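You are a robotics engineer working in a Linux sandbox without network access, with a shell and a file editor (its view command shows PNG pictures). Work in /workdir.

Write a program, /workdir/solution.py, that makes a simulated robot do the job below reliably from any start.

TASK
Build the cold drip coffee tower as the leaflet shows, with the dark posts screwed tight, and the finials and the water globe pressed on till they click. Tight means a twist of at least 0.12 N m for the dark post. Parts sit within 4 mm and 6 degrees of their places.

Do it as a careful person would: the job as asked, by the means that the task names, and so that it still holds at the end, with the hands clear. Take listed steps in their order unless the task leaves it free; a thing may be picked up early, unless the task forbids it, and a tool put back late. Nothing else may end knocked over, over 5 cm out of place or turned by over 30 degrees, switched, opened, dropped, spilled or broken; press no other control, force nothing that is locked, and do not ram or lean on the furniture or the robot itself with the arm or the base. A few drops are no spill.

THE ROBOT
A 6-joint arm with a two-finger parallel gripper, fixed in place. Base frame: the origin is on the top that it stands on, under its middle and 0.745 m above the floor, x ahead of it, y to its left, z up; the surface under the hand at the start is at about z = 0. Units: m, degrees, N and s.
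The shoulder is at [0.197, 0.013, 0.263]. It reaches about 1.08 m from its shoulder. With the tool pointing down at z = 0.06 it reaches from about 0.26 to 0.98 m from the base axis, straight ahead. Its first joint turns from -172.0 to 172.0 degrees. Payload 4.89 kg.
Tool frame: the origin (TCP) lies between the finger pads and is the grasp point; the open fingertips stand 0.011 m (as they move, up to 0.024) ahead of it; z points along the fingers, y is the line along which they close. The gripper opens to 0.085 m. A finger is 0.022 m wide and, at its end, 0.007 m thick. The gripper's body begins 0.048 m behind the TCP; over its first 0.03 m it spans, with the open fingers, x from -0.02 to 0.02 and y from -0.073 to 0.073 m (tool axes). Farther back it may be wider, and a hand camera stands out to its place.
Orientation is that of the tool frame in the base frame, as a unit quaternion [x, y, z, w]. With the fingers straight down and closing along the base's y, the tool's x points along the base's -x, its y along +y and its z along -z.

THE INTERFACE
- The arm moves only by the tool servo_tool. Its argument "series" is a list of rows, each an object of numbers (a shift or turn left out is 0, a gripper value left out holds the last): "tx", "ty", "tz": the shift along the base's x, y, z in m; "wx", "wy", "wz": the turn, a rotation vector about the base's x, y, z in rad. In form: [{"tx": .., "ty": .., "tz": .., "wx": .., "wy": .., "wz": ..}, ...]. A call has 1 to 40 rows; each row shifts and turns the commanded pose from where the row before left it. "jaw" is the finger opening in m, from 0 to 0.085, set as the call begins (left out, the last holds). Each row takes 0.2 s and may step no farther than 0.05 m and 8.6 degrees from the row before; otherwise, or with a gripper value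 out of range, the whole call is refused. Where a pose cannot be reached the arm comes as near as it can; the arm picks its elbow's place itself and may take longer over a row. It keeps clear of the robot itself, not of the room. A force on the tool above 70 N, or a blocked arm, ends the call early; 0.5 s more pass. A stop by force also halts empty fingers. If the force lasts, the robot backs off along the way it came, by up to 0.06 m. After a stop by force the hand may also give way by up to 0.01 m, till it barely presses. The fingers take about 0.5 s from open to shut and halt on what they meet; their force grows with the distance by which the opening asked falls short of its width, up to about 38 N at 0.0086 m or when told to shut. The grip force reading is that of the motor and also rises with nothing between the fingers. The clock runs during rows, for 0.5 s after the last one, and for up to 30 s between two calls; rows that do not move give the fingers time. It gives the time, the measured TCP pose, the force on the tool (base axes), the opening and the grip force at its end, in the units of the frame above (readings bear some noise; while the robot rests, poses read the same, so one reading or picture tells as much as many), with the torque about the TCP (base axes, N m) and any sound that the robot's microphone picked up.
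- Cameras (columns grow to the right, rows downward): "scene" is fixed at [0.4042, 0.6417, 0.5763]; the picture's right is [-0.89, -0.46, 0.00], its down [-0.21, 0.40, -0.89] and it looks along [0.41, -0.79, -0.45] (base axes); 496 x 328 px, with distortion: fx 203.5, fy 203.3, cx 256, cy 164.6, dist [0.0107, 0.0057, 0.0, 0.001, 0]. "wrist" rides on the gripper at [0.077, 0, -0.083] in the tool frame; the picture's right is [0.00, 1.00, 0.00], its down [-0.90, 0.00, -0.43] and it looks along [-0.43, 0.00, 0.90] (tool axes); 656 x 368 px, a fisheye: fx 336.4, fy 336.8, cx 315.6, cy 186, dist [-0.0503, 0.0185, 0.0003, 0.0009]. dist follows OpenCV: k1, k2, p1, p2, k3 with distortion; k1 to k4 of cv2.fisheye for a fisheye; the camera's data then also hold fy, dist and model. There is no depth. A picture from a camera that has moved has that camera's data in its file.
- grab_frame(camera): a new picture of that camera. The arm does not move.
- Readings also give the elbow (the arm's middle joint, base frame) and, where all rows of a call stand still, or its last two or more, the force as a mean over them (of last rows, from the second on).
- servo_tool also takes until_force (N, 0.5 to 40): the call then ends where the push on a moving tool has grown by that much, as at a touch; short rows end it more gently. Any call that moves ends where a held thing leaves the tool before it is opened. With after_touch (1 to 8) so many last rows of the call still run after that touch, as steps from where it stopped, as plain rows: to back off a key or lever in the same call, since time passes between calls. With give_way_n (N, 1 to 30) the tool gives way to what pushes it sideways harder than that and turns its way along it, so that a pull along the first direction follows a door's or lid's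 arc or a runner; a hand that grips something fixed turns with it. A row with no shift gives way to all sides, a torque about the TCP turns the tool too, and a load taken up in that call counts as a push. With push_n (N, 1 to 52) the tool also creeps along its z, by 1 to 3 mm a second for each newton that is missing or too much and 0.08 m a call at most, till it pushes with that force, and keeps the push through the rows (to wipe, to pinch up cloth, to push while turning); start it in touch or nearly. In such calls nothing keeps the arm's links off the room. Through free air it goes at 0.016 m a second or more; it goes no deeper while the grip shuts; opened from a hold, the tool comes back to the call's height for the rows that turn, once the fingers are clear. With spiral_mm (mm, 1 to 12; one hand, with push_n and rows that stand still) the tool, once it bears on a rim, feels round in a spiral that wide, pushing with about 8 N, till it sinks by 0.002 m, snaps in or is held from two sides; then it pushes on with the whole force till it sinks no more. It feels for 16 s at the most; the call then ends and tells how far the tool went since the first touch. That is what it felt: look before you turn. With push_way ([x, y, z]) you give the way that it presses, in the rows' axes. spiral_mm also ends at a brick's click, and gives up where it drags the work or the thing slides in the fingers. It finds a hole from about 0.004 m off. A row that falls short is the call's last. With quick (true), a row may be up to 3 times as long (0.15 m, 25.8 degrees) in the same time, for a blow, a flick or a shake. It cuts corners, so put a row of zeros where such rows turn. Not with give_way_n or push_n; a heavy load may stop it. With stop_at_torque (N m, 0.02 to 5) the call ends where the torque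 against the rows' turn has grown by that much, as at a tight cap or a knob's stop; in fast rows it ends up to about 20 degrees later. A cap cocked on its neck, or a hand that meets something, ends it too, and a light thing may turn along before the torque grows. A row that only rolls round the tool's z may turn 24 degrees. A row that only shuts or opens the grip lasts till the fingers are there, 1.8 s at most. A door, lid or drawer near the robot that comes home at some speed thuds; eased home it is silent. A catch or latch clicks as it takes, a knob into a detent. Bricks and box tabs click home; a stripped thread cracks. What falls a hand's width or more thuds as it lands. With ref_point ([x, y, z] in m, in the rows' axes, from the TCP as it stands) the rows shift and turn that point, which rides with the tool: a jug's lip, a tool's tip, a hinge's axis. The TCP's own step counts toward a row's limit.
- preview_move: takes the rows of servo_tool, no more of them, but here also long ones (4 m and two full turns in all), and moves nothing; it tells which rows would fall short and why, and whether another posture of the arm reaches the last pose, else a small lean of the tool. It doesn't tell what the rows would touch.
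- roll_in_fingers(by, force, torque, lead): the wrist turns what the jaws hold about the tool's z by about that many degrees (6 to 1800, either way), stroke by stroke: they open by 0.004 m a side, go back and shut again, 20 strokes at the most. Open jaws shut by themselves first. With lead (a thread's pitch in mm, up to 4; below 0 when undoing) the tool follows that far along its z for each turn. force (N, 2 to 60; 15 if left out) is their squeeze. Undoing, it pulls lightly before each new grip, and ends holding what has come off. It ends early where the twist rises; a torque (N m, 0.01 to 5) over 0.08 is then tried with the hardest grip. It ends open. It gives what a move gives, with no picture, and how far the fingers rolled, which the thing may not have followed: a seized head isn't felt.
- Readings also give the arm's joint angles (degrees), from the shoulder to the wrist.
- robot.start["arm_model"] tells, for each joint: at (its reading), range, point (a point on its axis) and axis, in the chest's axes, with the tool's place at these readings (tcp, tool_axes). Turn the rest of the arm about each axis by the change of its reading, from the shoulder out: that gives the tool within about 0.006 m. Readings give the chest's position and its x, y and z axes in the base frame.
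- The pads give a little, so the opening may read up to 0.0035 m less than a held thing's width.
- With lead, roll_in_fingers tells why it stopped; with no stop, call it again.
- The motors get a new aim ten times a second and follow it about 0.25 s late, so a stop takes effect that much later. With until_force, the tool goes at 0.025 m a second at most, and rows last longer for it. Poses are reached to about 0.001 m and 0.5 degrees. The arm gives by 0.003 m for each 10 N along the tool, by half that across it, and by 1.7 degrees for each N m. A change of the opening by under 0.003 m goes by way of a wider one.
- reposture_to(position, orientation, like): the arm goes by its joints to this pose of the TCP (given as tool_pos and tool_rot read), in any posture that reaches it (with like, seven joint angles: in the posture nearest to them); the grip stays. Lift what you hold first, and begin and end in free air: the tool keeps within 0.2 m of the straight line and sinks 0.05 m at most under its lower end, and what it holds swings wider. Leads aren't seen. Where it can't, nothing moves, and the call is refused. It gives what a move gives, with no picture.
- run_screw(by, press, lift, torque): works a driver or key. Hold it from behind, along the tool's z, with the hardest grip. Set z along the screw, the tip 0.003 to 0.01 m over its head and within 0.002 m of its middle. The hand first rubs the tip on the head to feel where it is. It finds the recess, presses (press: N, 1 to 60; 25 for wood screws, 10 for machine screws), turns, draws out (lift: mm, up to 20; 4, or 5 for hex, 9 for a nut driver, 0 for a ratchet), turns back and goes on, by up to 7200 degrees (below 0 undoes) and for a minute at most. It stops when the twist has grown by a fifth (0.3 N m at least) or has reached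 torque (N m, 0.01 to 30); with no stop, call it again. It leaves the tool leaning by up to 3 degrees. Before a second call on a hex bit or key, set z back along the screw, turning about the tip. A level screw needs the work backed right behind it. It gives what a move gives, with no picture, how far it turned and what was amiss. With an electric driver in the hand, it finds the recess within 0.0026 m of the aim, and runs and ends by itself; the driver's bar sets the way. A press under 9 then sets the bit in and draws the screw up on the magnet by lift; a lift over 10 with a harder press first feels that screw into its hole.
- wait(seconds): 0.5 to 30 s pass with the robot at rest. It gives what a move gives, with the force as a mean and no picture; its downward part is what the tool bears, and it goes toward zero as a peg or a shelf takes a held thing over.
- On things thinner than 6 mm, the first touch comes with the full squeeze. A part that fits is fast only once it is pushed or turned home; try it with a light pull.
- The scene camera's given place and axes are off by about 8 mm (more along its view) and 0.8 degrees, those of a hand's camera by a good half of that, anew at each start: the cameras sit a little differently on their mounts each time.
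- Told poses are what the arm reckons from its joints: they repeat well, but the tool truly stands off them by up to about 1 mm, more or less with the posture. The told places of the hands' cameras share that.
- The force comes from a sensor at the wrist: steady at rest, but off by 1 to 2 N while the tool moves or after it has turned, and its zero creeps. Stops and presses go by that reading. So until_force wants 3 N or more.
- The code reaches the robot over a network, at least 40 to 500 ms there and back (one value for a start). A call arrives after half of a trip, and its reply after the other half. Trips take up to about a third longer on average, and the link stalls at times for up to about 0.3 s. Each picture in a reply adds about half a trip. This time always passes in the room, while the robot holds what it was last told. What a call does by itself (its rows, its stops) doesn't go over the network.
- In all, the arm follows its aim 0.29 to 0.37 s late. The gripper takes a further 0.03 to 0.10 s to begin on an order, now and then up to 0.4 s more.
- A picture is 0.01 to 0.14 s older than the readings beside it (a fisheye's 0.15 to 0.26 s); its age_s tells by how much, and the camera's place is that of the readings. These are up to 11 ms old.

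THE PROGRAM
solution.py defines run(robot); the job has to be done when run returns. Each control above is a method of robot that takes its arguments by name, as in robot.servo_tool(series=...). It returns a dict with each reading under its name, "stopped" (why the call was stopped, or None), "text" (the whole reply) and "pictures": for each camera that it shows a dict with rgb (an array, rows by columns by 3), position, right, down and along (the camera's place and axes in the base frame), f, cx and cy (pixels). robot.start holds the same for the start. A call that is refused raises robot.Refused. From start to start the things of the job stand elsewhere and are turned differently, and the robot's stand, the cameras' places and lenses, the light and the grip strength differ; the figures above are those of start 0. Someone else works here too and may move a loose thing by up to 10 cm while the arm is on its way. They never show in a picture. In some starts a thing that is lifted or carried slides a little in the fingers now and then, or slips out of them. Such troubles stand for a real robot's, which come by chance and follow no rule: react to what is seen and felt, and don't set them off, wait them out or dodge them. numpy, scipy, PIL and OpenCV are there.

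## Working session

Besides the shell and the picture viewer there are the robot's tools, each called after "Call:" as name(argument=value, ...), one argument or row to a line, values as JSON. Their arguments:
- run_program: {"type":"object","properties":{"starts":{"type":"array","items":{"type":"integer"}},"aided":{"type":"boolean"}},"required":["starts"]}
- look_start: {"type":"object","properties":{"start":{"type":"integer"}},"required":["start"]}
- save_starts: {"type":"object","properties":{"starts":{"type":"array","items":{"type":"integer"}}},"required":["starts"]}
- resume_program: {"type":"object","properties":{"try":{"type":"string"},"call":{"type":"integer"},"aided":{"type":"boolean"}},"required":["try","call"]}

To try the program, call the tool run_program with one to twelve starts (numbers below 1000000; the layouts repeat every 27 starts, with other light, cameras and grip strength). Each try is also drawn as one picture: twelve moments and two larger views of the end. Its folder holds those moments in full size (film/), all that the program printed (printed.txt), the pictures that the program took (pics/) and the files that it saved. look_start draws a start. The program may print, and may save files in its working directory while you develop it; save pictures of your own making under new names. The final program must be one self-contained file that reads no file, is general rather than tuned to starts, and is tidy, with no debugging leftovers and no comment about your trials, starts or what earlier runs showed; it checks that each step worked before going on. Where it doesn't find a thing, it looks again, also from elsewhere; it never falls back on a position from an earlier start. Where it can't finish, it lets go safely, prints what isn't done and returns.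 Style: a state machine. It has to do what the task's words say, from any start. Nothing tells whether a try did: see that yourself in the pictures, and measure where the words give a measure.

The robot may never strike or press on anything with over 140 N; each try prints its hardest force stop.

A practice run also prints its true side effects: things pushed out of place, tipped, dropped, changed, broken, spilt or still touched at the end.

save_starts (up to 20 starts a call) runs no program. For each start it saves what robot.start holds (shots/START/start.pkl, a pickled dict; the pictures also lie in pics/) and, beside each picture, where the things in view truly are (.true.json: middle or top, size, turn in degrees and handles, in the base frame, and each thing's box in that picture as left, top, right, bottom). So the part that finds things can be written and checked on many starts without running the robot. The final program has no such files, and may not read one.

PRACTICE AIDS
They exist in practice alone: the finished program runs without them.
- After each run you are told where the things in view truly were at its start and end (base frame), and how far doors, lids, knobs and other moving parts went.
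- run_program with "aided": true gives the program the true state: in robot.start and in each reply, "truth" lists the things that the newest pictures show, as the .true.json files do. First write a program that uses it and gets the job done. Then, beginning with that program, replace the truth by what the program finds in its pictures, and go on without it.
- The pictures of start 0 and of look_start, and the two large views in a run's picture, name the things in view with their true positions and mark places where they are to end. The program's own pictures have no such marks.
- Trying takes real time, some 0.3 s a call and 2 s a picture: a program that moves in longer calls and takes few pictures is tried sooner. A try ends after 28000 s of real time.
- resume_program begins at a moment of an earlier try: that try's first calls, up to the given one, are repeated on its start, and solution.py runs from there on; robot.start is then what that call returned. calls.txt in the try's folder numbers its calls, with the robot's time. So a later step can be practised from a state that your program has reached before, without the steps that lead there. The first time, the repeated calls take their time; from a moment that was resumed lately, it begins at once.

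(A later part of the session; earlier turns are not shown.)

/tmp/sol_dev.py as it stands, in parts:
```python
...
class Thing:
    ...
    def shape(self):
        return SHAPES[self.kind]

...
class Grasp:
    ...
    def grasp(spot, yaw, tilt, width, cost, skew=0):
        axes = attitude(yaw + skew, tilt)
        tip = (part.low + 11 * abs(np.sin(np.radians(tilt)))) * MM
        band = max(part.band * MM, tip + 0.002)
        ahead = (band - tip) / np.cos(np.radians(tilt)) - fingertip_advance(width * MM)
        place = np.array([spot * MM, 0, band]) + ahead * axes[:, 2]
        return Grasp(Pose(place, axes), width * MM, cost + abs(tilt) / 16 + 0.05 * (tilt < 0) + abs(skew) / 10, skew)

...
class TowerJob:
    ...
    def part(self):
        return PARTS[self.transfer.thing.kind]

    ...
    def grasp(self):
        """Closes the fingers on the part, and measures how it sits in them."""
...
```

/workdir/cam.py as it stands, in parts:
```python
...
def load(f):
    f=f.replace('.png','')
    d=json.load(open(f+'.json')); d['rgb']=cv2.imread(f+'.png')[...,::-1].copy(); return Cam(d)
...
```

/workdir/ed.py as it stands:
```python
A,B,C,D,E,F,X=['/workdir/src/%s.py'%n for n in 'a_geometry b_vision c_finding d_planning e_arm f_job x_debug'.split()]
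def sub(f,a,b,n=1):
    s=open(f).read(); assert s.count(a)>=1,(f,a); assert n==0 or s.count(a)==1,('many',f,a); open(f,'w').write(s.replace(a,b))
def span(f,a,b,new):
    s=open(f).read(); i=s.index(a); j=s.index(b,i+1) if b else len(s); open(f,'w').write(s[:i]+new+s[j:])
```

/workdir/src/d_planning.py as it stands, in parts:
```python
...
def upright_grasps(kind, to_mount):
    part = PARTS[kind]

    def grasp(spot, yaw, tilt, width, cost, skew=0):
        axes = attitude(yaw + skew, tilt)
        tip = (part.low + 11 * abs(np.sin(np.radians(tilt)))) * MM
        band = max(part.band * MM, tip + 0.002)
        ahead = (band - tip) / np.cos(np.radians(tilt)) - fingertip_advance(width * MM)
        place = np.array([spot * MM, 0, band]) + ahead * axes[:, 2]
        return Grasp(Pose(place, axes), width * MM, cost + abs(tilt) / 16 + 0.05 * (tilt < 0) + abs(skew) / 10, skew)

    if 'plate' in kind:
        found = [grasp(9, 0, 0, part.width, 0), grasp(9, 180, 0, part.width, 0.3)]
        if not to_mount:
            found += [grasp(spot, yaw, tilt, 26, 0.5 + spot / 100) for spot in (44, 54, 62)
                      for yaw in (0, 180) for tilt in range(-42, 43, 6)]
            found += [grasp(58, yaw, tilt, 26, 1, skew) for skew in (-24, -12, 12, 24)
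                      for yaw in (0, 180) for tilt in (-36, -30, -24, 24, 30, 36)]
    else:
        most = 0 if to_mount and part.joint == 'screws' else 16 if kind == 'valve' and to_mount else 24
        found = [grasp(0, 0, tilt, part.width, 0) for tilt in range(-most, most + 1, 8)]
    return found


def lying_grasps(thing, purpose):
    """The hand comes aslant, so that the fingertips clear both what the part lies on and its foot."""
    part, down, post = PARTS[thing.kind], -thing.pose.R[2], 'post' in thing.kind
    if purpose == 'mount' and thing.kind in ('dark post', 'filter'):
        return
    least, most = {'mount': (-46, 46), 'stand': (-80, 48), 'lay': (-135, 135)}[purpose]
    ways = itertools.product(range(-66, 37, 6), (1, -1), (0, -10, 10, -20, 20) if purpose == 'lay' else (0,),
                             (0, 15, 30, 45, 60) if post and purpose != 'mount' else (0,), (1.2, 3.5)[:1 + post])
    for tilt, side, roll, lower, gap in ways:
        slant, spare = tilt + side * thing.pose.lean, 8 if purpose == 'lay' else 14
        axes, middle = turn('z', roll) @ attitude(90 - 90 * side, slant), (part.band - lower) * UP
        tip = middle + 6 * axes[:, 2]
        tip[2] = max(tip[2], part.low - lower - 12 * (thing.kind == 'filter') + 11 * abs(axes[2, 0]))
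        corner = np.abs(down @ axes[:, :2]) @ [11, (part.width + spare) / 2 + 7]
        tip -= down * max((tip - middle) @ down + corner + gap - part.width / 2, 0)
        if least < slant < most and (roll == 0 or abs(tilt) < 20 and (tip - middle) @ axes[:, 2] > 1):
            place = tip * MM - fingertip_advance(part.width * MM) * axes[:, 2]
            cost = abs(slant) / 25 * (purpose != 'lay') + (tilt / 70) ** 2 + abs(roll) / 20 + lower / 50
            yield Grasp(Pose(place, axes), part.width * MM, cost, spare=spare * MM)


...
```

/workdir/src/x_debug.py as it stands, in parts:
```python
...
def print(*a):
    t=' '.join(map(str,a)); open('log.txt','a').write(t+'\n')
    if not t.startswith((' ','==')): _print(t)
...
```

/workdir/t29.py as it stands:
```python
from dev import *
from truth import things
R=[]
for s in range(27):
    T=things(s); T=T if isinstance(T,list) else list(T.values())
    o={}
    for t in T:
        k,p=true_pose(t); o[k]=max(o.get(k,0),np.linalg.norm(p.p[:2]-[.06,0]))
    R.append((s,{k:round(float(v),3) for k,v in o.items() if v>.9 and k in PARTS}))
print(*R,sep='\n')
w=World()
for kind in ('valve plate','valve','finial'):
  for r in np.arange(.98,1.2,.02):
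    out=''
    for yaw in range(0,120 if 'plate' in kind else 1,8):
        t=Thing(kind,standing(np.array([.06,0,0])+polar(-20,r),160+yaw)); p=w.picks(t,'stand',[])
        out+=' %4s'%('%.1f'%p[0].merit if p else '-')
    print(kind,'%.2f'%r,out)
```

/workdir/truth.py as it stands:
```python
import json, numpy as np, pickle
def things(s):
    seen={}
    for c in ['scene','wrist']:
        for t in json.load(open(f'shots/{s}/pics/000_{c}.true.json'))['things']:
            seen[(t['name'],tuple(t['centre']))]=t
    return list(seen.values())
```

```bash
cd /workdir && cat src/c_finding.py; cat src/x_debug.py; cat dev.py; cat sm.py
```

```text
# ---------------------------------------------------------------- finding things

# Mean and spread of log(red / green), log(green / blue) and log(green), against the table.
COLOURS = {
    'table': ((0.0, 0.0, -0.1), (0.04, 0.05, 0.35)),
    'brown': ((0.29, 0.2, -0.5), (0.08, 0.11, 0.4)),
    'orange': ((0.39, 0.42, 0.0), (0.06, 0.1, 0.25)),
    'brass': ((0.22, 0.63, -0.2), (0.09, 0.18, 0.55)),
    'pale': ((0.14, 0.32, 0.15), (0.06, 0.1, 0.3)),
    'cream': ((0.07, 0.25, 0.38), (0.07, 0.08, 0.25)),
    'white': ((-0.04, -0.04, 0.5), (0.06, 0.07, 0.22)),
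    'clear': ((-0.09, -0.03, 0.2), (0.05, 0.06, 0.2)),
    'paper': ((0.0, 0.03, 0.35), (0.05, 0.06, 0.2)),
}

# The colour of each kind of thing, and the height (mm) at which it is looked for.
LOOKS = {
    'base': ('brown', 22), 'rack': ('pale', 18), 'block': ('cream', 30),
    'ring plate': ('brown', 8), 'valve plate': ('orange', 8), 'lid': ('brown', 8),
    'dark post': ('brown', 60), 'pale post': ('pale', 70),
    'carafe': ('clear', 25), 'glass': ('clear', 35), 'globe': ('clear', 37),
    'filter': ('white', 4), 'dish': ('white', 15), 'finial': ('brass', 10), 'valve': ('brass', 34),
}

# The same for a patch by which a round part is found however it lies.
MARKS = {**{kind: LOOKS[kind] for kind in ('lid', 'carafe', 'glass', 'globe', 'filter', 'finial', 'valve')},
         'dark post': ('brass', 105), 'pale post': ('brass', 114)}


def support(points, things):
    """The distance of points from the table or the nearest of these things."""
    return np.min([points[..., 2], *(thing.distance(points) for thing in things)], axis=0)


def settle(guess, views, others):
    """Fits a round part in all ways; it is taken to stand or lie level where that fits about as well."""
    thing, swing = guess, np.degrees(1.5 * MM / guess.extent)
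    for scale in (1.3, 0.7):
        found = fit([thing], views, scale * freedoms(thing.pose.R, x=1.2, y=1.2, z=2, rx=swing, ry=swing), others)
        thing = thing.at(found.motion @ thing.pose)
    yaw, lean = heading(thing.pose.R[:, 2]), thing.pose.lean
    level = leaning((0, 0, 0), yaw, 90 * round(lean / 90))
    level = thing.at(level.shifted(thing.middle - thing.at(level).middle))
    level.pose = level.pose.shifted(-support(level.pose(level.shape.edges[:, :3]), others).min() * UP)
    flat = locate(level, views, others, 1.5)
    if flat.score > found.score - 0.03:
        return Thing(thing.kind, flat.motion @ level.pose, flat.score)
    return Thing(thing.kind, leaning(thing.pose.p, yaw, lean), found.score - 0.03)


class Chart:
    """Views laid over each other on level planes, to find things by colour and outline."""
    STEP = 0.002
    CORNER = np.array([0.16, -0.7, 0.0])
    SIZE = (500, 590)

    def __init__(self, views):
        self.views = views
        self.places = self.CORNER + np.dstack([*np.indices(self.SIZE), np.zeros(self.SIZE)]) * self.STEP
        self.hues = []
        for view in views:
            logs = np.log(cv2.GaussianBlur(view.colour, (0, 0), 0.8) + 0.02)
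            self.hues.append(np.dstack([-np.diff(logs, axis=2), logs[..., 1]]))
        self.pixels = {}

    def likeness(self, colour):
        """For each view, how like the colour each pixel looks."""
        mean, spread = np.float32(COLOURS[colour])
        return [np.exp(-(((hue - mean) / spread) ** 2).sum(2) / 3) * view.free
                for hue, view in zip(self.hues, self.views)]

    def layers(self, colour, height):
        """For each view: how like the colour the plane at that height looks, and where it shows."""
        if height not in self.pixels:
            self.pixels[height] = [view.project(self.places + height * UP).astype(np.float32)
                                   for view in self.views]
        return [np.array([cv2.remap(image, pixels, None, cv2.INTER_LINEAR)
                          for image, pixels in zip(images, self.pixels[height])])
                for images in (self.likeness(colour), [view.free for view in self.views])]

    def plane(self, colour, height):
        likeness, shown = self.layers(colour, height)
        return likeness.sum(0) / np.maximum(shown.sum(0), 2)

    def distances(self, thing, height):
        return thing.distance(self.places[::2, ::2] + height * UP).repeat(2, 0).repeat(2, 1)

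    def offsets(self, reach):
        count = int(reach / self.STEP)
        return np.dstack([*np.mgrid[-count:count + 1, -count:count + 1], np.zeros((2 * count + 1,) * 2)]) * self.STEP

    def peaks(self, plane, patterns, count, apart):
        """The best places for any of the (inside, around) patterns: (match, place, pattern)."""
        matches = np.array([cv2.filter2D(plane, -1, np.float32(inside / inside.sum() - around / around.sum()))
                            for inside, around in patterns])
        best = matches.max(0)
        for _ in range(count):
            cell = np.unravel_index(best.argmax(), best.shape)
            yield float(best[cell]), self.places[cell], matches[:, cell[0], cell[1]].argmax()
            cv2.circle(best, (int(cell[1]), int(cell[0])), int(apart / self.STEP), -1, -1)

    def leaflet(self):
        yaws = np.arange(20.0, 71, 2)
        patterns = []
        for yaw in yaws:
            x, y, _ = np.moveaxis(self.offsets(0.25) @ turn('z', yaw), 2, 0)
            inside = (x < 0) & (x > -0.016) & (np.abs(y) < Leaflet.HALF_WIDTH)
            in_front = (x > 0) & (x < 0.016) & (np.abs(y) < Leaflet.HALF_WIDTH)
            beside = (x < 0) & (x > -0.03) & (np.abs(np.abs(y) - Leaflet.HALF_WIDTH - 0.018) < 0.012)
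            patterns.append((inside, in_front | beside))
        plane = self.plane('paper', 0.002) - 0.5 * self.plane('table', 0.002)
        match, place, pattern = next(self.peaks(plane, patterns, 1, 0))
        board = Thing('board', standing(place, yaws[pattern]))
        for spread in (6, 2):
            board.pose = fit([board], self.views, freedoms(x=spread, y=spread, rz=spread / 6)).motion @ board.pose
        return Leaflet(board.pose) if match > 0.15 else None

    def upright(self, kind, count, known):
        """Where things of a kind may stand, each with a score."""
        shape, (colour, height) = SHAPES[kind], LOOKS[kind]
        poses = [standing((0, 0, 0), yaw) for yaw in np.arange(0, shape.symmetry or 1, 10)]
        offsets = self.offsets(shape.radius + 0.014)
        gaps = [Thing(kind, pose).distance(offsets + height * MM * UP) for pose in poses]
        patterns = [(gap < 0, (gap > 0.003) & (gap < 0.012)) for gap in gaps]
        plane = self.plane(colour, height * MM)
        for thing in known:
            plane[self.distances(thing, height * MM) < 0.002] = 0
        peaks = self.peaks(plane, patterns, count + (4 if shape.clear else 2), np.clip(1.3 * shape.radius, 0.02, 0.045))
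        guesses = [(match, poses[pattern].shifted(place)) for match, place, pattern in peaks]
        for rack in [thing for thing in known if thing.kind == 'rack' and 'post' in kind]:
            pegs = rack.pose([(x * MM, y * MM, 0.02) for x, y in PEGS])
            guesses += [(0.7 * self.at(plane, peg), standing(peg)) for peg in pegs]
        spreads = (10, 3) if shape.clear or kind == 'rack' else (3,)
        for match, pose in guesses:
            if match > 0.05:
                thing = Thing(kind, pose)
                for spread in spreads:
                    found = locate(thing, self.views, known, spread)
                    thing = Thing(kind, found.motion @ thing.pose, found.score + min(match, 0.5))
                yield thing

    def agreed(self, images, points):
        """The mean of the views' images at these points, without the view that speaks most for each."""
        pixels = [view.project(points) for view in self.views]
        values = np.array([sample(image, at) for image, at in zip(images, pixels)])
        shown = sum(sample(view.free, at) for view, at in zip(self.views, pixels))
        return (values.sum(0) - values.max(0)) / np.maximum(shown - 1, 1.5)

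    def patches(self, colour, radius, count, known, site):
        """Points in space where the views agree on a patch of that colour and size, and how well."""
        images, points = [], []
        for view, image in zip(self.views, self.likeness(colour)):
            size = view.focal[0] * radius / view.camera.p[2]
            image = cv2.GaussianBlur(image, (0, 0), 0.6 * size) - 0.7 * cv2.GaussianBlur(image, (0, 0), 2 * size)
            tops = np.argwhere((image > 0.08) & (image == cv2.dilate(image, np.ones((5, 5)))))
            rays = view.sight(tops[:, ::-1]) @ view.camera.R.T
            rays = rays[rays[:, 2] < -0.4]
            points += [view.camera.p + rays * (height - view.camera.p[2]) / rays[:, 2:]
                       for height in np.arange(0.004, 0.17, 0.002)]
            images.append(image)
        points = np.vstack(points)
        points = points[(support(points, known) > 0.006) & (points[:, 0] > 0.22)]
        matches = self.agreed(images, points)
        ranks = matches * np.exp(-np.linalg.norm(points - site, axis=1) / 0.4)
        for _ in range(count):
            if ranks.max(initial=0) > 0.04:
                best = ranks.argmax()
                ranks[np.linalg.norm(points - points[best], axis=1) < radius + 0.008] = 0
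                yield matches[best], points[best]

    def tumbled(self, kind, count, known, site):
        """Where round parts of a kind may have come to rest, in any attitude, each with a score."""
        shape, (colour, height) = SHAPES[kind], MARKS[kind]
        step = np.clip(np.degrees(5 / max(height, shape.height / MM - height)), 3, 18)
        axes = np.array([turn('ZY', [yaw, lean]) for lean in np.linspace(0, 180, 2 * round(90 / step) + 1)
                         for yaw in np.linspace(0, 360, 1 + int(360 * np.sin(np.radians(lean)) / step), endpoint=False)])
        skin = np.einsum('nij,kj->nki', axes, shape.edges[::1 + len(shape.edges) // 150, :3])
        body = axes[:, None, :, 2] * np.linspace(0.15, 0.7, 5)[:, None] * shape.height
        radius = max(r for *_, r, bottom, top in shape.hull if bottom <= height * MM <= top)
        for match, point in self.patches(colour, radius, count + 4, known, site):
            feet, views = point - axes[:, :, 2] * height * MM, nearest_views(self.views, point, 4)
            near = [thing for thing in known if thing.kind != 'clutter' and thing.distance(point) < shape.height]
            gaps = support(feet[:, None] + skin, near).min(1)
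            feet -= gaps[:, None] * UP
            tints = self.agreed(self.likeness(LOOKS[kind][0]), feet[:, None] + body).mean(1)
            likely = [index for index in np.argsort(-tints) if abs(gaps[index]) < 0.008][:400]
            guesses = [Thing(kind, Pose(feet[index], axes[index])) for index in likely]
            guesses.sort(key=lambda guess: -sum(view.match(guess, view.soft_edges) for view in views))
            for _ in range(4):
                if guesses:
                    best = guesses[0]
                    guesses = [guess for guess in guesses if guess.pose.R[:, 2] @ best.pose.R[:, 2] < 0.9]
                    thing = settle(best, views, near)
                    yield Thing(kind, thing.pose, thing.score + min(match + 0.15, 0.47))

    def choose(self, wanted, known, site=None, clutter=None):
        """The likeliest things for a list of kinds, no two in one place; after a mishap also tumbled ones."""
        wanted, offers, found = list(wanted), [], []
        for kind in sorted(set(wanted)):
            offers += self.upright(kind, wanted.count(kind), known)
            if site is not None and kind in MARKS:
                offers += self.tumbled(kind, wanted.count(kind), known + [clutter], site)
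        for thing in sorted(offers, key=lambda thing: -thing.score):
            apart = all(min(other.distance(thing.middle), thing.distance(other.middle)) > 0.003
                        for other in found)
            if thing.kind in wanted and thing.score > 0.75 and apart:
                wanted.remove(thing.kind)
                found.append(thing)
        return found

    @classmethod
    def at(cls, image, points):
        """The values of a chart's image under these points."""
        cells = np.round((points - cls.CORNER)[..., :2] / cls.STEP).astype(int)
        return image[np.clip(cells[..., 0], 0, cls.SIZE[0] - 1), np.clip(cells[..., 1], 0, cls.SIZE[1] - 1)]

    def ground(self, known):
        """How far each place lies inside the table's usable part, and the unknown things on it."""
        likeness, shown = self.layers('table', 0.0)
        usable = cv2.medianBlur(likeness.max(0), 5) > 0.5
        apart = np.min([self.distances(thing, 0.005) - 0.075 * (thing.kind == 'rack') for thing in known], axis=0)
        odd = cv2.morphologyEx(np.uint8(~usable), cv2.MORPH_OPEN, np.ones((6, 6)))
        _, labels, stats, _ = cv2.connectedComponentsWithStats(odd)
        areas, taken = stats[:, 4] * self.STEP ** 2, np.zeros(self.SIZE, bool)
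        for label in np.flatnonzero((areas > 0.0005) & (areas < 0.1)):
            cells = (labels == label) & (shown.sum(0) > 0.99)
            if cells.any() and (areas[label] > 0.024 or apart[cells].min() > 0.005):
                taken |= cells & (apart > 0.02)
        for thing in known:
            usable |= self.distances(thing, 0.005) < 0.012
        inside, outside = (cv2.distanceTransform(np.uint8(cells), cv2.DIST_L2, 5) * self.STEP
                           for cells in (usable, ~taken))
        return inside, Clutter(np.clip(outside - 0.012, 0, 1))


class Clutter:
    """Whatever else stands on the table, as a chart of the distance from it and a supposed height."""
    kind, middle, extent = 'clutter', np.zeros(3), 2.0

    def __init__(self, gaps):
        self.gaps, self.height = gaps, 0.1

    def distance(self, points):
        across, above = Chart.at(self.gaps, points), points[..., 2] - self.height
        return np.where(across > 0, np.hypot(across, np.maximum(above, 0)), above)


# ================= development only
import pickle, time, traceback
_NAMES={'tower base':'base','coffee carafe':'carafe','wide ring plate':'ring plate','grounds glass':'glass','ceramic filter':'filter','drip dish':'dish','drip valve':'valve','globe lid':'lid','brass finial':'finial','water globe':'globe'}
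_D=dict(n=0,state='',calls=0,truth=None,job=None,quiet=False,time=0)
_print=print
def print(*a):
    t=' '.join(map(str,a)); open('log.txt','a').write(t+'\n')
    if not t.startswith((' ','==')): _print(t)
def _r(a,k=1): return '['+' '.join('%.*f'%(k,x) for x in np.ravel(a))+']'
class _Robot:
    def __init__(s,r): s.r=r; s.start=r.start; s.Refused=r.Refused
    def __getattr__(s,name):
        def call(**k):
            rep=getattr(s.r,name)(**k); _D['calls']+=1
            if name=='grab_frame': _D['truth']=rep.get('truth'); _D['pic']=rep['pictures'][k['camera']]
            else:
                _D['time']=rep['time']
                if rep.get('heard') or name=='roll_in_fingers' or (rep['stopped'] and 'force on the tool ch' not in rep['stopped']): print('   !',name,rep.get('heard'),rep['stopped'],rep.get('fingers rolled',''),rep['force'],rep['width'])
                _D['rep']=rep
            return rep
        return call
_look=Arm.look
def _look2(s):
    v=_look(s); _D['n']+=1; j=_D['job']; v.n=_D['n']
    pic=dict(_D['pic']); pic['rgb']=None
    pickle.dump(dict(pic=pic,width=s.width,mount=(s.mount.p,s.mount.R),truth=_D['truth'],state=_D['state'],done=j.world.done,calls=_D['calls'],
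      things=[(t.kind,t.pose.p,t.pose.R) for t in j.world.things() if t.kind!='clutter'],load=j.load and (j.load.kind,j.load.pose.p,j.load.pose.R),
      target=j.transfer and (j.transfer.thing.kind,j.transfer.thing.pose.p,j.transfer.thing.pose.R),png=cv2.imencode('.png',v.rgb)[1]),open('v%03d.pkl'%_D['n'],'wb'))
    return v
Arm.look=_look2
_fit=fit
def fit(things,views,twists,others=(),pivot=None):
    f=_fit(things,views,twists,others,pivot)
    if not _D['quiet'] and (_D['state'] not in ('CHART','CALIBRATE') or things[0].kind=='base' and len(things)>1):
        t=things[-1]; p=t.middle if pivot is None else pivot; ax=turn('z',heading(views[0].tool.R[:,1])-90)
        rv=np.degrees(Rotation.from_matrix(f.motion.R).as_rotvec())
        tr=[x for x in _D['truth'] or [] if _NAMES.get(x['name'],x['name'])==things[0].kind and 'plate' not in things[0].kind]; e=''
        if tr:
            m=f.motion(things[0].middle); d=min((m-x['centre'] for x in tr),key=np.linalg.norm)
            if np.linalg.norm(d)<.02: e='err'+_r(d*1000)
        print('    fit v%d %s x%d dof%d score %.2f n%d d%s r%s %s'%(views[0].n,things[0].kind,len(things),len(twists),f.score,f.points,_r((f.motion(p)-p)@ax*1000),_r(rv@ax),e))
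    return f
_gone=World.gone
def _gone2(s,view,held=()):
    _D['quiet']=True; r=_gone(s,view,held); _D['quiet']=False; return r
World.gone=_gone2
_follow=follow_load
def follow_load(load,view,doubtful):
    _D['quiet']=True; r=_follow(load,view,doubtful); _D['quiet']=False
    a,b=(t.at(view.tool@t.pose) for t in (load,r)); e=''
    tr=[x for x in _D['truth'] or [] if _NAMES.get(x['name'],x['name'])==load.kind]
    if tr:
        x=min(tr,key=lambda x:np.linalg.norm(b.middle-x['centre'])); e='err'+_r((b.middle-x['centre'])*1000)+' size'+_r(x['size'],3)
    d=np.linalg.norm(r.pose.p-load.pose.p)
    print('    %s v%d match %.2f -> %.2f'%('SLID' if d>1e-4 else 'held',view.n,view.match(a),view.match(b)),_r((r.pose.p-load.pose.p)*1000),'lean %.1f'%(a.pose.inverse()@b.pose).lean,e)
    return r
_feel=Arm.feel
def _feel2(s,goal,force,step=0.002):
    e0=s.pose.p-goal.p; r=_feel(s,goal,force,step); print('    feel',force,'from',_r(e0*1000),'to',_r((s.pose.p-goal.p)*1000),'F',_D['rep']['force'],'w',s.width); return r
Arm.feel=_feel2
def _dump(o):
    if isinstance(o,(list,tuple)): return [_dump(a) for a in o]
    if type(o).__name__ in('Pose','Thing','Leaflet','World','Transfer','Grasp','Stand','Clutter'): return {'#':type(o).__name__,**{k:_dump(v) for k,v in o.__dict__.items()}}
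    if isinstance(o,np.ndarray) and o.size>1000: return {'#':'img','png':cv2.imencode('.png',np.uint8(np.clip(o*1000,0,255)))[1]}
    return o
def _undump(o):
    if isinstance(o,list): return [_undump(a) for a in o]
    if isinstance(o,dict) and o.get('#')=='img': return cv2.imdecode(o['png'],0)/1000
    if isinstance(o,dict) and '#' in o:
        c=globals()[o['#']]; r=c.__new__(c); r.__dict__.update({k:_undump(v) for k,v in o.items() if k!='#'}); return r
    return o
_SNAP=None
def _snap(s,name):
    d={k:_dump(v) for k,v in s.__dict__.items() if k not in('robot','arm','views')}
    pickle.dump((name,d,_dump(s.arm.mount),_dump(s.arm.aim),_D['calls'],_D['n']),open('s%04d_%s.pkl'%(_D['calls'],name),'wb'))
def _restore(j):
    import base64,zlib
    name,d,m,a,_D['calls'],_D['n']=pickle.loads(zlib.decompress(base64.b64decode(_SNAP)))
    j.__dict__.update({k:_undump(v) for k,v in d.items()}); j.arm.mount=_undump(m); j.arm.aim=_undump(a)
    if j.world.clutter: j.world.others[1]=j.world.clutter
    if j.transfer:
        for t in j.world.loose:
            if t.kind==j.transfer.thing.kind and np.allclose(t.pose.p,j.transfer.thing.pose.p): j.transfer.thing=t
    real=TowerJob.survey
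    def first(s): TowerJob.survey=real; return State[name]
    TowerJob.survey=first
def _wrap(name):
    f=getattr(TowerJob,name.lower())
    def g(s):
        _D['state']=name; _D['job']=s; t=s.transfer
        if name=='APPROACH': print('== step',s.world.done,t.thing.kind,_r(t.thing.pose.p,3),'tilt %.0f skew %.0f'%(np.degrees(np.arctan2(-t.grasp.hand.R[2,0],-t.grasp.hand.R[2,2])),t.grasp.skew),'spot '+_r(t.spot.p,3)+' lean %.0f'%t.spot.lean if t.spot else '','LYING %.0f'%t.thing.pose.lean if t.thing.lying else '','call',_D['calls'],'t',_D['time'])
        elif name in('SURVEY','RECOVER','LEAVE','AIM','INSPECT'): print('  ',name,'call',_D['calls'],'t',_D['time'])
        if name in('INSPECT','CHOOSE','AIM','SURVEY','CARRY','RECOVER','INSERT','APPROACH'): _snap(s,name)
        r=f(s)
        if name=='CHART': print('   found',len(s.world.loose),'of',len(STEPS)-s.world.done,[(t.kind,round(float(t.score),2)) for t in s.world.loose+s.world.others[2:] if t.score<.92],[(t.kind,_r(t.middle,3),round(float(t.pose.lean)),round(float(t.pose.yaw)),round(float(t.score),2)) for t in s.world.loose if t.lying or t.score!=1 and s.inspected],'mount',_r(s.arm.mount.p*1000))
        if name=='GRASP': print('    gripped',s.arm.width,_D['rep']['finger_force'],'load',_r(s.load.pose.p*1000))
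        return r
    setattr(TowerJob,name.lower(),g)
for _s in State:
    if _s is not State.DONE: _wrap(_s.name)
def run(robot):
    t=time.time()
    try:
        j=TowerJob(_Robot(robot))
        if _SNAP: _restore(j)
        j.run()
    except Exception: print(traceback.format_exc())
    print('real time %.0f cpu %.0f calls %d'%(time.time()-t,time.process_time(),_D['calls']))
import glob,pickle,json,sys,time
src=''.join(open(f).read() for f in sorted(glob.glob('/workdir/src/[a-w]_*.py')))
open('/tmp/sol_dev.py','w').write(src); sys.path.insert(0,'/tmp')
from sol_dev import *
from mont import mont
NAMES={'tower base':'base','coffee carafe':'carafe','wide ring plate':'ring plate','grounds glass':'glass','ceramic filter':'filter','drip dish':'dish','drip valve':'valve','globe lid':'lid','brass finial':'finial','water globe':'globe'}
def true_pose(t):
    k=NAMES.get(t['name'],t['name']); p=np.array([*t['centre'][:2],t['foot_top_z'][0]]); yaw=t['yaw']+90
    if 'plate' in k: p=p-polar(yaw,0.016)
    return k,standing(p,yaw)
def loadv(f,corr=Pose()):
    d=pickle.load(open(f,'rb')); v=View(d.get('pic',d),d['last']['width'] if 'last' in d else 0.085,corr); v.truth=d.get('truth'); return v
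SURV=sorted(glob.glob('runs/012_*')+glob.glob('runs/017_*'),key=lambda d:int(d.split('start')[1]))
def survey(d,corr=Pose()): return [loadv(f'{d}/{n}{i}.pkl',corr) for n in('sv','cal') for i in range(5)]
def truths(views):
    s={}
    for v in views:
        for t in v.truth or []: s[(t['name'],tuple(t['centre']))]=true_pose(t)
    return list(s.values())
def crop(view,items,size=None,zoom=5,others=(),mask=False,centre=None):
    px=[view.project(view.outline(t,list(others))[0]) for t in items]
    a=np.vstack(px) if centre is None else None
    if centre is None:
        if not len(a): return np.zeros((10,10,3),np.uint8)
        centre=(a.max(0)+a.min(0))/2; size=size or int(np.ptp(a,axis=0).max()+16)
    o=np.round(np.array(centre)-size/2).astype(int); zoom=zoom if zoom<50 else zoom/size
    rgb=view.rgb[...,::-1].copy()
    if mask: rgb[view.free==0]=rgb[view.free==0]//2+np.array([60,0,0],np.uint8)
    M=np.array([[zoom,0,-o[0]*zoom],[0,zoom,-o[1]*zoom]],float); im=cv2.warpAffine(rgb,M,(int(size*zoom),)*2,flags=cv2.INTER_CUBIC)
    for q in px:
        for u in q: cv2.circle(im,tuple(np.round((u-o)*zoom*8).astype(int)),8,(0,255,0),-1,cv2.LINE_AA,3)
    return im
def cal(d): return Pose(*pickle.load(open('/workdir/cals.pkl','rb'))[d])
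import sys,glob,re,os
for d in sorted(glob.glob('runs/%s*'%sys.argv[1]),key=lambda d:int(re.findall(r'start(\d+)',d)[0])):
    f=d+'/log.txt' if os.path.exists(d+'/log.txt') else d+'/printed.txt'
    L=open(f).read().split('\n'); print('#####',d); cur='';pecks=0;out=[];low=[]
    def flush():
        global pecks
        if pecks>1: out.append('%s:%d pecks'%(cur,pecks))
        pecks=0
    for l in L:
        if l.startswith('== step'):
            flush(); m=re.match(r'== step (\d+) ([a-z ]+) \[',l); cur=m[1]+' '+m[2]
            if 'spot' in l: out.append('shift '+m[2]+(' skew' if 'skew 0' not in l else ''))
        elif l.startswith('    feel 5'): pecks+=1
        elif 'SLID' in l: out.append('\n  '+cur+' '+l.strip()[:120])
        elif l.startswith('   !'):
            if 'snap' in l and 'force on the tool ch' in l or 'roll_in' in l and ('None None 10' in l or 'torque asked' in l): continue
            out.append('\n  '+cur+' '+l.strip()[:130])
        elif l.startswith('   found'): out.append(l.strip()[:200].replace('np.float32',''))
        elif l and not l.startswith((' ','==')): flush(); out.append('\n  '+cur+' >> '+l[:160])
        elif l.startswith('  File') : out.append('\n'+l)
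        m=re.match(r'    fit v(\d+) ([a-z ]+) x\d+ dof\d score (\S+) n(\d+)',l)
        if m and float(m[3])<.45 and int(m[4])>0 and m[2]!='studs': low.append('v%s %s %s'%(m[1],m[2],m[3]))
    print(' | '.join(out)); 
    if low: print('  low:',', '.join(dict.fromkeys(low)))
```

```bash
cd /workdir && mkdir -p keep/src_v4b && cp src/* keep/src_v4b/ && python - <<'E'
from ed import *
span(D,"    if 'plate' in kind:\n        found = [grasp(9","def lying_grasps",'''    if 'plate' in kind:
        found = [grasp(9, 0, 0, part.width, 0), grasp(9, 180, 0, part.width, 0.3)]
        if not to_mount:
            found += [grasp(spot, yaw, tilt, 26, 0.5 + spot / 100) for spot in (44, 54, 62)
                      for yaw in (0, 180) for tilt in range(-54, 55, 6)]
            found += [grasp(58, 180, tilt, 26, 1, skew) for skew in (-36, -24, -12, 12, 24, 36)
                      for tilt in range(24, 61, 6)]
    else:
        most = 56 if not to_mount else 0 if part.joint == 'screws' else 16 if kind == 'valve' else 24
        found = [grasp(0, 0, tilt, part.width, 0) for tilt in range(-min(most, 24), most + 1, 8)]
    return found


''')
E
python t29.py
```

```text
(0, {'valve plate': 1.052, 'valve': 0.94})
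(1, {'valve plate': 0.964})
(2, {'valve plate': 0.989, 'dark post': 0.913})
(3, {'pale post': 0.913, 'valve plate': 1.011, 'dark post': 0.938})
(4, {'valve plate': 1.002})
(5, {'pale post': 0.915, 'valve plate': 0.989, 'valve': 0.951, 'dark post': 0.937})
(6, {'valve plate': 0.97})
(7, {})
(8, {'valve plate': 1.035})
(9, {'valve plate': 0.994, 'valve': 0.939})
(10, {'valve plate': 0.98})
(11, {'valve plate': 1.04, 'dark post': 0.901})
(12, {'valve plate': 0.931, 'valve': 0.912})
(13, {'valve plate': 1.035})
(14, {'valve plate': 1.008, 'dark post': 0.915})
(15, {'valve plate': 0.957})
(16, {'valve plate': 0.956})
(17, {'valve plate': 1.01})
(18, {'valve plate': 0.973})
(19, {'valve plate': 0.996, 'valve': 0.997})
(20, {'valve plate': 0.922})
(21, {'valve plate': 1.047})
(22, {'valve plate': 1.008})
(23, {'valve plate': 0.954})
(24, {'pale post': 0.917, 'valve plate': 1.04, 'dark post': 0.936})
(25, {'valve plate': 1.024})
(26, {'pale post': 0.908, 'valve plate': 0.994, 'dark post': 0.922})
valve plate 0.98  -0.3 -0.3 -0.4 -0.4 -0.5 -0.6 -0.9 -1.3 -1.3 -0.9 -0.6 -0.5 -0.4 -0.3 -0.3
valve plate 1.00  -0.5 -0.5 -0.5 -0.8 -0.9 -1.0 -1.3 -2.0 -2.1 -1.3 -0.9 -0.8 -0.7 -0.5 -0.5
valve plate 1.02  -0.8 -0.8 -0.9 -0.9 -1.3 -1.5 -2.0 -3.1 -3.2 -2.0 -1.5 -1.2 -1.1 -0.9 -0.8
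valve plate 1.04  -1.2 -1.2 -1.2 -1.3 -1.6 -2.1 -2.7 -4.4 -4.4 -3.2 -2.1 -1.6 -1.3 -1.2 -1.2
valve plate 1.06  -1.5 -1.6 -1.6 -1.7 -2.1 -2.7 -5.0 -6.2 -6.1 -4.9 -3.2 -2.1 -2.0 -1.6 -1.5
valve plate 1.08  -2.0 -2.0 -2.0 -2.6 -3.1 -4.9 -6.1    -    -    - -4.9 -3.2 -2.6 -2.1 -2.0
valve plate 1.10  -2.5 -2.6 -2.7 -3.2    -    -    -    -    -    -    -    - -3.7 -3.7 -2.6
valve plate 1.12     - -3.7 -3.7    -    -    -    -    -    -    -    -    -    -    -    -
valve plate 1.14     -    -    -    -    -    -    -    -    -    -    -    -    -    -    -
valve plate 1.16     -    -    -    -    -    -    -    -    -    -    -    -    -    -    -
valve plate 1.18     -    -    -    -    -    -    -    -    -    -    -    -    -    -    -
valve 0.98   0.0
valve 1.00  -0.5
valve 1.02  -1.0
valve 1.04  -1.5
valve 1.06  -2.3
valve 1.08     -
valve 1.10     -
valve 1.12     -
valve 1.14     -
valve 1.16     -
valve 1.18     -
finial 0.98   0.0
finial 1.00  -0.5
finial 1.02  -1.1
finial 1.04  -2.1
finial 1.06     -
finial 1.08     -
finial 1.10     -
finial 1.12     -
finial 1.14     -
finial 1.16     -
finial 1.18     -
```

```bash
cd /workdir && for s in 17 21; do echo "### $s"; ls runs/022_start$s | grep -v '^[vs][0-9]' ; grep -n -A14 "== step 0 valve plate" runs/022_start$s/log.txt | head -50; done; head -40 runs/022_start17/calls.txt | tail -15
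```

```text
### 17
calls.txt
film
film.png
log.txt
pics
printed.txt
solution.py
4:== step 0 valve plate [0.998 -0.375 0.000] tilt -18 skew 0 spot [0.435 0.160 0.000] lean 0  call 31 t 46.2
5-    fit v11 valve plate x1 dof3 score 0.96 n395 d[0.4 0.6 0.0] r[0.0 0.0 0.1] 
6-    fit v11 valve plate x1 dof3 score 0.96 n395 d[0.4 0.6 0.0] r[0.0 0.0 0.1] 
7-    feel 6 from [0.8 0.6 37.7] to [0.5 0.7 0.2] F [0.0, 0.1, 0.4] w 0.0479
8-    fit v12 valve plate x1 dof3 score -0.02 n342 d[-0.1 -0.3 0.0] r[0.0 0.0 0.3] 
9-GRASP: the fingers did not close on the valve plate as they should
10-   RECOVER call 42 t 80.8
11-   SURVEY call 43 t 82.5
12-SURVEY: there is no clear way
13-   RECOVER call 44 t 84.5
14-   SURVEY call 45 t 85.9
15-SURVEY: there is no clear way
16-   RECOVER call 45 t 85.9
17-   SURVEY call 46 t 87.3
18-SURVEY: there is no clear way
### 21
calls.txt
film
film.png
log.txt
pics
printed.txt
solution.py
4:== step 0 valve plate [1.040 -0.371 0.000] tilt 18 skew 0 spot [0.570 0.160 0.000] lean 0  call 31 t 45.2
5-    fit v11 valve plate x1 dof3 score 0.88 n253 d[-0.3 0.3 0.0] r[0.0 0.0 -0.2] 
6-    fit v11 valve plate x1 dof3 score 0.88 n253 d[-0.3 0.3 0.0] r[0.0 0.0 -0.2] 
7-    feel 6 from [0.4 0.2 38.0] to [0.5 -0.2 -0.3] F [-0.4, 0.1, 0.4] w 0.0479
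8-    fit v12 valve plate x1 dof3 score 0.10 n24 d[0.0 0.1 0.0] r[0.0 0.0 -0.0] 
9-GRASP: the fingers did not close on the valve plate as they should
10-   RECOVER call 42 t 76.5
11-   SURVEY call 43 t 78.2
12-SURVEY: there is no clear way
13-   RECOVER call 44 t 79.9
14-   SURVEY call 45 t 81.3
15-SURVEY: there is no clear way
16-   RECOVER call 45 t 81.3
17-   SURVEY call 46 t 82.7
18-SURVEY: there is no clear way
26 40.3 s servo_tool
27 41.6 s wait
28 41.9 s grab_frame
29 45.0 s servo_tool
30 46.2 s wait
31 46.5 s grab_frame
32 60.2 s servo_tool
33 64.1 s servo_tool
34 69.2 s servo_tool
35 70.5 s wait
36 70.8 s grab_frame
37 72.4 s servo_tool
38 75.1 s servo_tool
39 77.1 s servo_tool
40 78.4 s wait
```

```bash
cd /workdir && python vw.py 022_start17 11 12 && cp pics/m1.png pics/m2.png && python vw.py 022_start21 11 12 && python -c "
import cv2,numpy as np
a,b=cv2.imread('pics/m2.png'),cv2.imread('pics/m1.png'); w=max(a.shape[1],b.shape[1])
f=lambda i:np.pad(i,((0,0),(0,w-i.shape[1]),(0,0)))
cv2.imwrite('pics/m1.png',np.vstack([f(a),f(b)]))"; ls -la pics/m1.png
```

```text
-rw-r--r-- 1 agent agent 2296832 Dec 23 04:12 pics/m1.png
```

View /workdir/pics/m1.png

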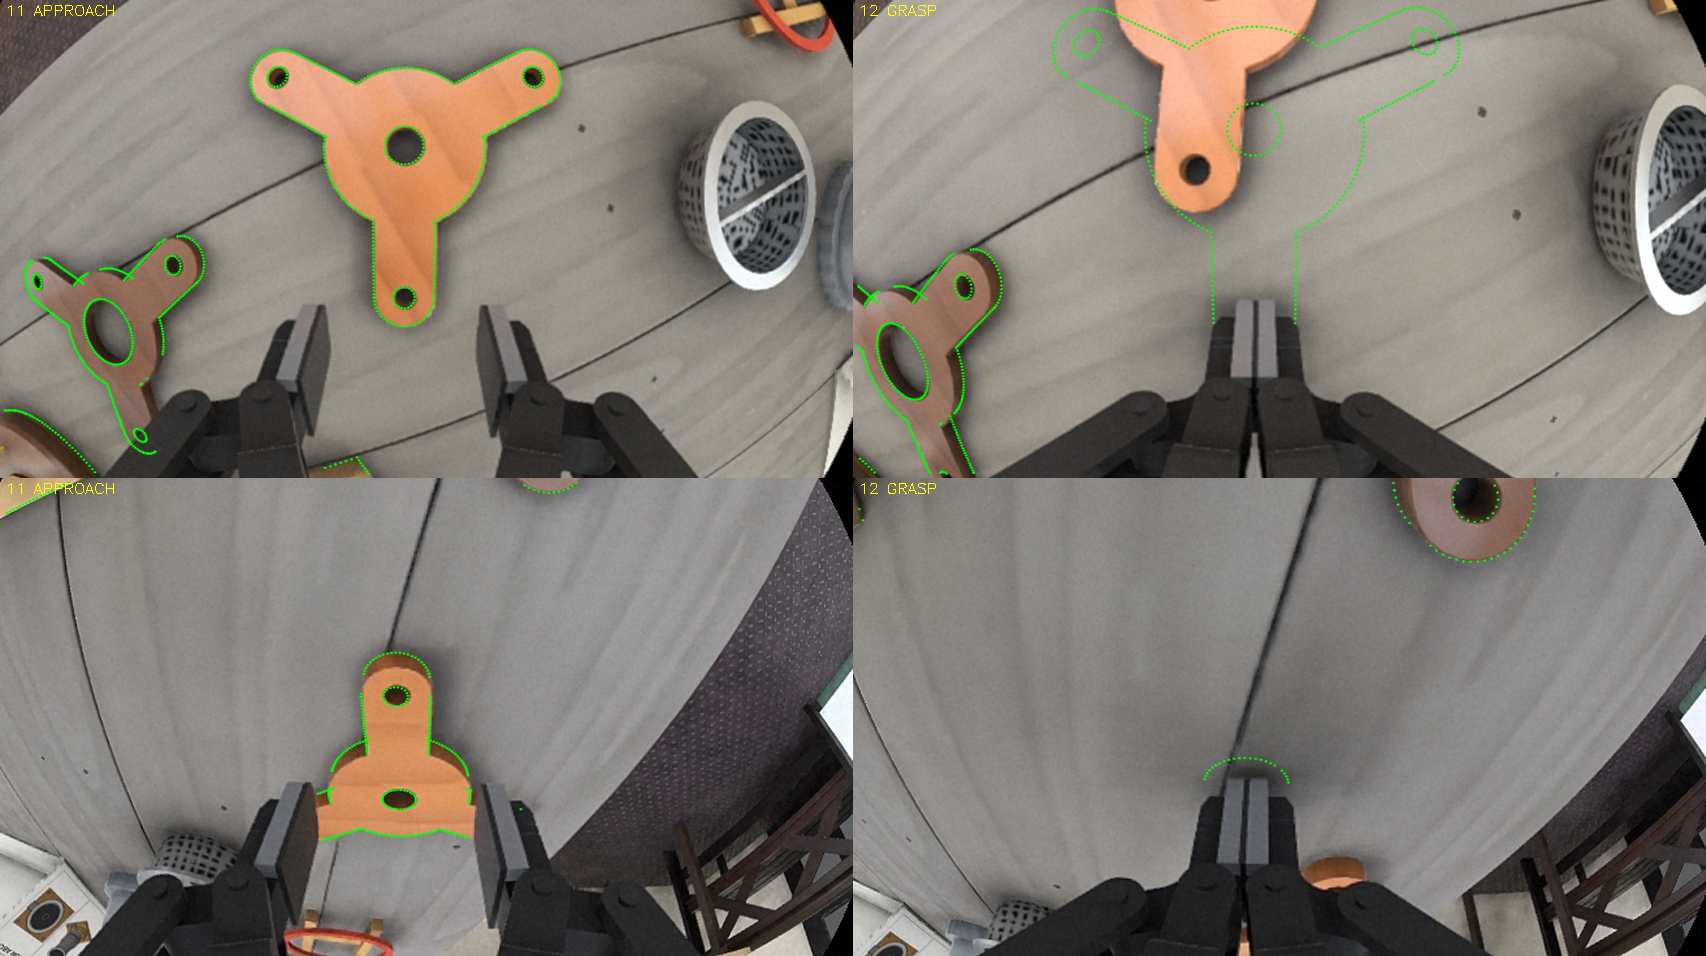

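```bash
cd /workdir && for d in runs/019* runs/02[012]*; do f=$d/log.txt; [ -f $f ] || f=$d/printed.txt; echo "## $d $(grep -m1 '== step' $f | cut -c1-70)"; grep -E "^(APPROACH|GRASP|CHECK|SET_DOWN|AIM)" $f | sort | uniq -c | head -4; done; python - <<'E'
import pickle,glob,numpy as np,re
for d in sorted(glob.glob('/workdir/runs/019*')+glob.glob('/workdir/runs/02[012]*')):
    last={};out=[]
    for f in sorted(glob.glob(d+'/v*.pkl')):
        v=pickle.load(open(f,'rb'))
        for t in v['truth'] or []:
            n=t['name']
            if 'post' in n or 'finial' in n: continue
            c=np.array(t['centre'])
            if n in last and c[2]<.06 and last[n][0][2]<.06 and np.linalg.norm(c-last[n][0])>.02 and not last[n][1]:
                out.append((f[-7:-4],n,last[n][0].round(3)[:2].tolist(),(c-last[n][0]).round(3)[:2].tolist()))
            last[n]=[c,False]
        if v['load']:
            for n in last:
                if v['load'][0].split()[-1] in n: last[n][1]=True
    print(d[-12:],out)
E
```

```text
## runs/019_start1 == step 0 valve plate [0.984 -0.276 0.000] tilt -0 skew 0 spot [0.480 
## runs/019_start5 == step 0 valve plate [0.987 -0.348 0.000] tilt 24 skew 0 spot [0.690 
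## runs/020_start0 == step 0 valve plate [1.048 -0.366 -0.000] tilt 24 skew 0 spot [0.360
      1 APPROACH: the filter is not where it was
## runs/020_start11 == step 0 valve plate [1.036 -0.358 0.000] tilt 36 skew 24 spot [0.480
      1 CHECK: the valve plate is not seen where it was put
## runs/020_start8 == step 0 valve plate [1.045 -0.319 0.000] tilt -30 skew -12 spot [0.4
## runs/021_start10 == step 0 valve plate [0.991 -0.306 0.000] tilt 6 skew 0 spot [0.855 -
## runs/021_start12 == step 0 valve plate [0.885 -0.433 0.000] tilt -0 skew 0 spot [0.345 
      1 APPROACH: the valve is no longer where it was
      6 APPROACH: the valve is not seen in its place
      4 GRASP: the fingers did not close on the valve as they should
## runs/021_start13 == step 0 valve plate [1.026 -0.371 0.000] tilt 30 skew 0 spot [0.555 
      1 APPROACH: the dish is no longer where it was
      1 APPROACH: the valve plate is not seen in its place
## runs/021_start14 == step 0 valve plate [1.014 -0.323 -0.000] tilt 12 skew 0 spot [0.690
## runs/021_start15 == step 0 valve plate [0.954 -0.349 0.000] tilt -6 skew 0 spot [0.660 
## runs/021_start16 == step 0 valve plate [0.976 -0.270 0.000] tilt -0 skew 0 spot [0.780 
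## runs/021_start2 == step 0 valve plate [0.984 -0.349 -0.000] tilt 6 skew 0 spot [0.540 
      1 APPROACH: the finial is no longer where it was
## runs/021_start3 == step 0 valve plate [1.011 -0.340 0.000] tilt -18 skew 0 spot [0.570
## runs/021_start4 == step 0 dark post [0.765 -0.288 0.020] tilt -0 skew 0  call 31 t 39.
      1 APPROACH: the finial is no longer where it was
      1 APPROACH: the finial is not seen in its place
      8 GRASP: the fingers did not close on the finial as they should
## runs/021_start6 == step 0 valve plate [0.966 -0.346 0.000] tilt -0 skew 0 spot [0.600 
## runs/021_start7 == step 0 dark post [0.639 -0.206 0.020] tilt -0 skew 0  call 31 t 41.
## runs/021_start9 == step 0 valve plate [0.992 -0.350 -0.000] tilt -12 skew 0 spot [0.39
## runs/022_start12 == step 0 valve plate [0.885 -0.433 0.000] tilt -0 skew 0 spot [0.375 
## runs/022_start15 == step 0 dark post [0.743 -0.353 0.020] tilt -0 skew 0   call 31 t 52
      1 APPROACH: the carafe is not seen as it was
## runs/022_start17 == step 0 valve plate [0.998 -0.375 0.000] tilt -18 skew 0 spot [0.435
      1 GRASP: the fingers did not close on the valve plate as they should
## runs/022_start18 == step 0 valve plate [0.909 -0.476 0.000] tilt -6 skew 0 spot [0.480 
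## runs/022_start19 == step 0 valve plate [0.981 -0.382 0.000] tilt -24 skew 0 spot [0.555
## runs/022_start20 == step 0 valve plate [0.901 -0.375 0.000] tilt -0 skew 0 spot [0.870 
      2 GRASP: the fingers met something on their way to the pale post
## runs/022_start21 == step 0 valve plate [1.040 -0.371 0.000] tilt 18 skew 0 spot [0.570 
      1 GRASP: the fingers did not close on the valve plate as they should
## runs/022_start4 == step 0 dark post [0.765 -0.288 0.020] tilt -0 skew 0   call 31 t 39
      1 APPROACH: the finial is no longer where it was
s/019_start1 [('013', 'valve plate', [0.995, -0.265], [-0.503, 0.354])]
s/019_start5 [('013', 'valve plate', [0.973, -0.361], [-0.29, 0.371]), ('016', 'drip valve', [0.989, -0.208], [-0.539, 0.232])]
s/020_start0 [('013', 'valve plate', [1.033, -0.357], [-0.67, 0.534]), ('039', 'ceramic filter', [0.606, 0.015], [0.083, -0.037])]
/020_start11 [('013', 'valve plate', [1.037, -0.344], [-0.577, 0.601])]
s/020_start8 [('013', 'valve plate', [1.034, -0.331], [-0.552, 0.589])]
/021_start10 [('013', 'valve plate', [1.005, -0.299], [-0.147, -0.022])]
/021_start12 [('018', 'valve plate', [0.873, -0.421], [-0.527, 0.642]), ('082', 'drip valve', [0.919, -0.307], [-0.017, 0.034])]
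/021_start13 [('013', 'valve plate', [1.02, -0.356], [-0.467, 0.548]), ('079', 'valve plate', [0.551, 0.191], [-0.051, 0.005])]
/021_start14 [('013', 'valve plate', [1.022, -0.339], [-0.344, 0.337])]
/021_start15 [('013', 'valve plate', [0.965, -0.358], [-0.315, 0.411])]
/021_start16 [('013', 'valve plate', [0.967, -0.285], [-0.201, -0.191])]
s/021_start2 [('013', 'valve plate', [0.985, -0.365], [-0.428, 0.505])]
s/021_start3 [('013', 'valve plate', [0.997, -0.345], [-0.411, 0.499])]
s/021_start4 [('039', 'valve plate', [0.999, -0.387], [-0.102, 0.167])]
s/021_start6 [('013', 'valve plate', [0.952, -0.337], [-0.356, 0.497])]
s/021_start7 []
s/021_start9 [('013', 'valve plate', [1.002, -0.363], [-0.626, 0.498])]
/022_start12 [('013', 'valve plate', [0.873, -0.421], [-0.49, 0.61]), ('037', 'grounds glass', [0.492, -0.041], [-0.056, -0.084])]
/022_start15 [('023', 'coffee carafe', [0.478, -0.134], [0.057, -0.08]), ('035', 'valve plate', [0.965, -0.359], [-0.313, 0.411])]
/022_start17 [('012', 'valve plate', [1.011, -0.384], [0.042, 0.03])]
/022_start18 [('013', 'valve plate', [0.898, -0.489], [-0.421, 0.739])]
/022_start19 [('013', 'valve plate', [0.995, -0.39], [-0.455, 0.47]), ('017', 'drip valve', [1.026, -0.246], [-0.321, 0.316])]
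/022_start20 [('013', 'valve plate', [0.89, -0.385], [-0.005, 0.104])]
/022_start21 [('012', 'valve plate', [1.025, -0.363], [0.068, 0.0])]
s/022_start4 [('043', 'valve plate', [1.0, -0.388], [-0.102, 0.167])]
```

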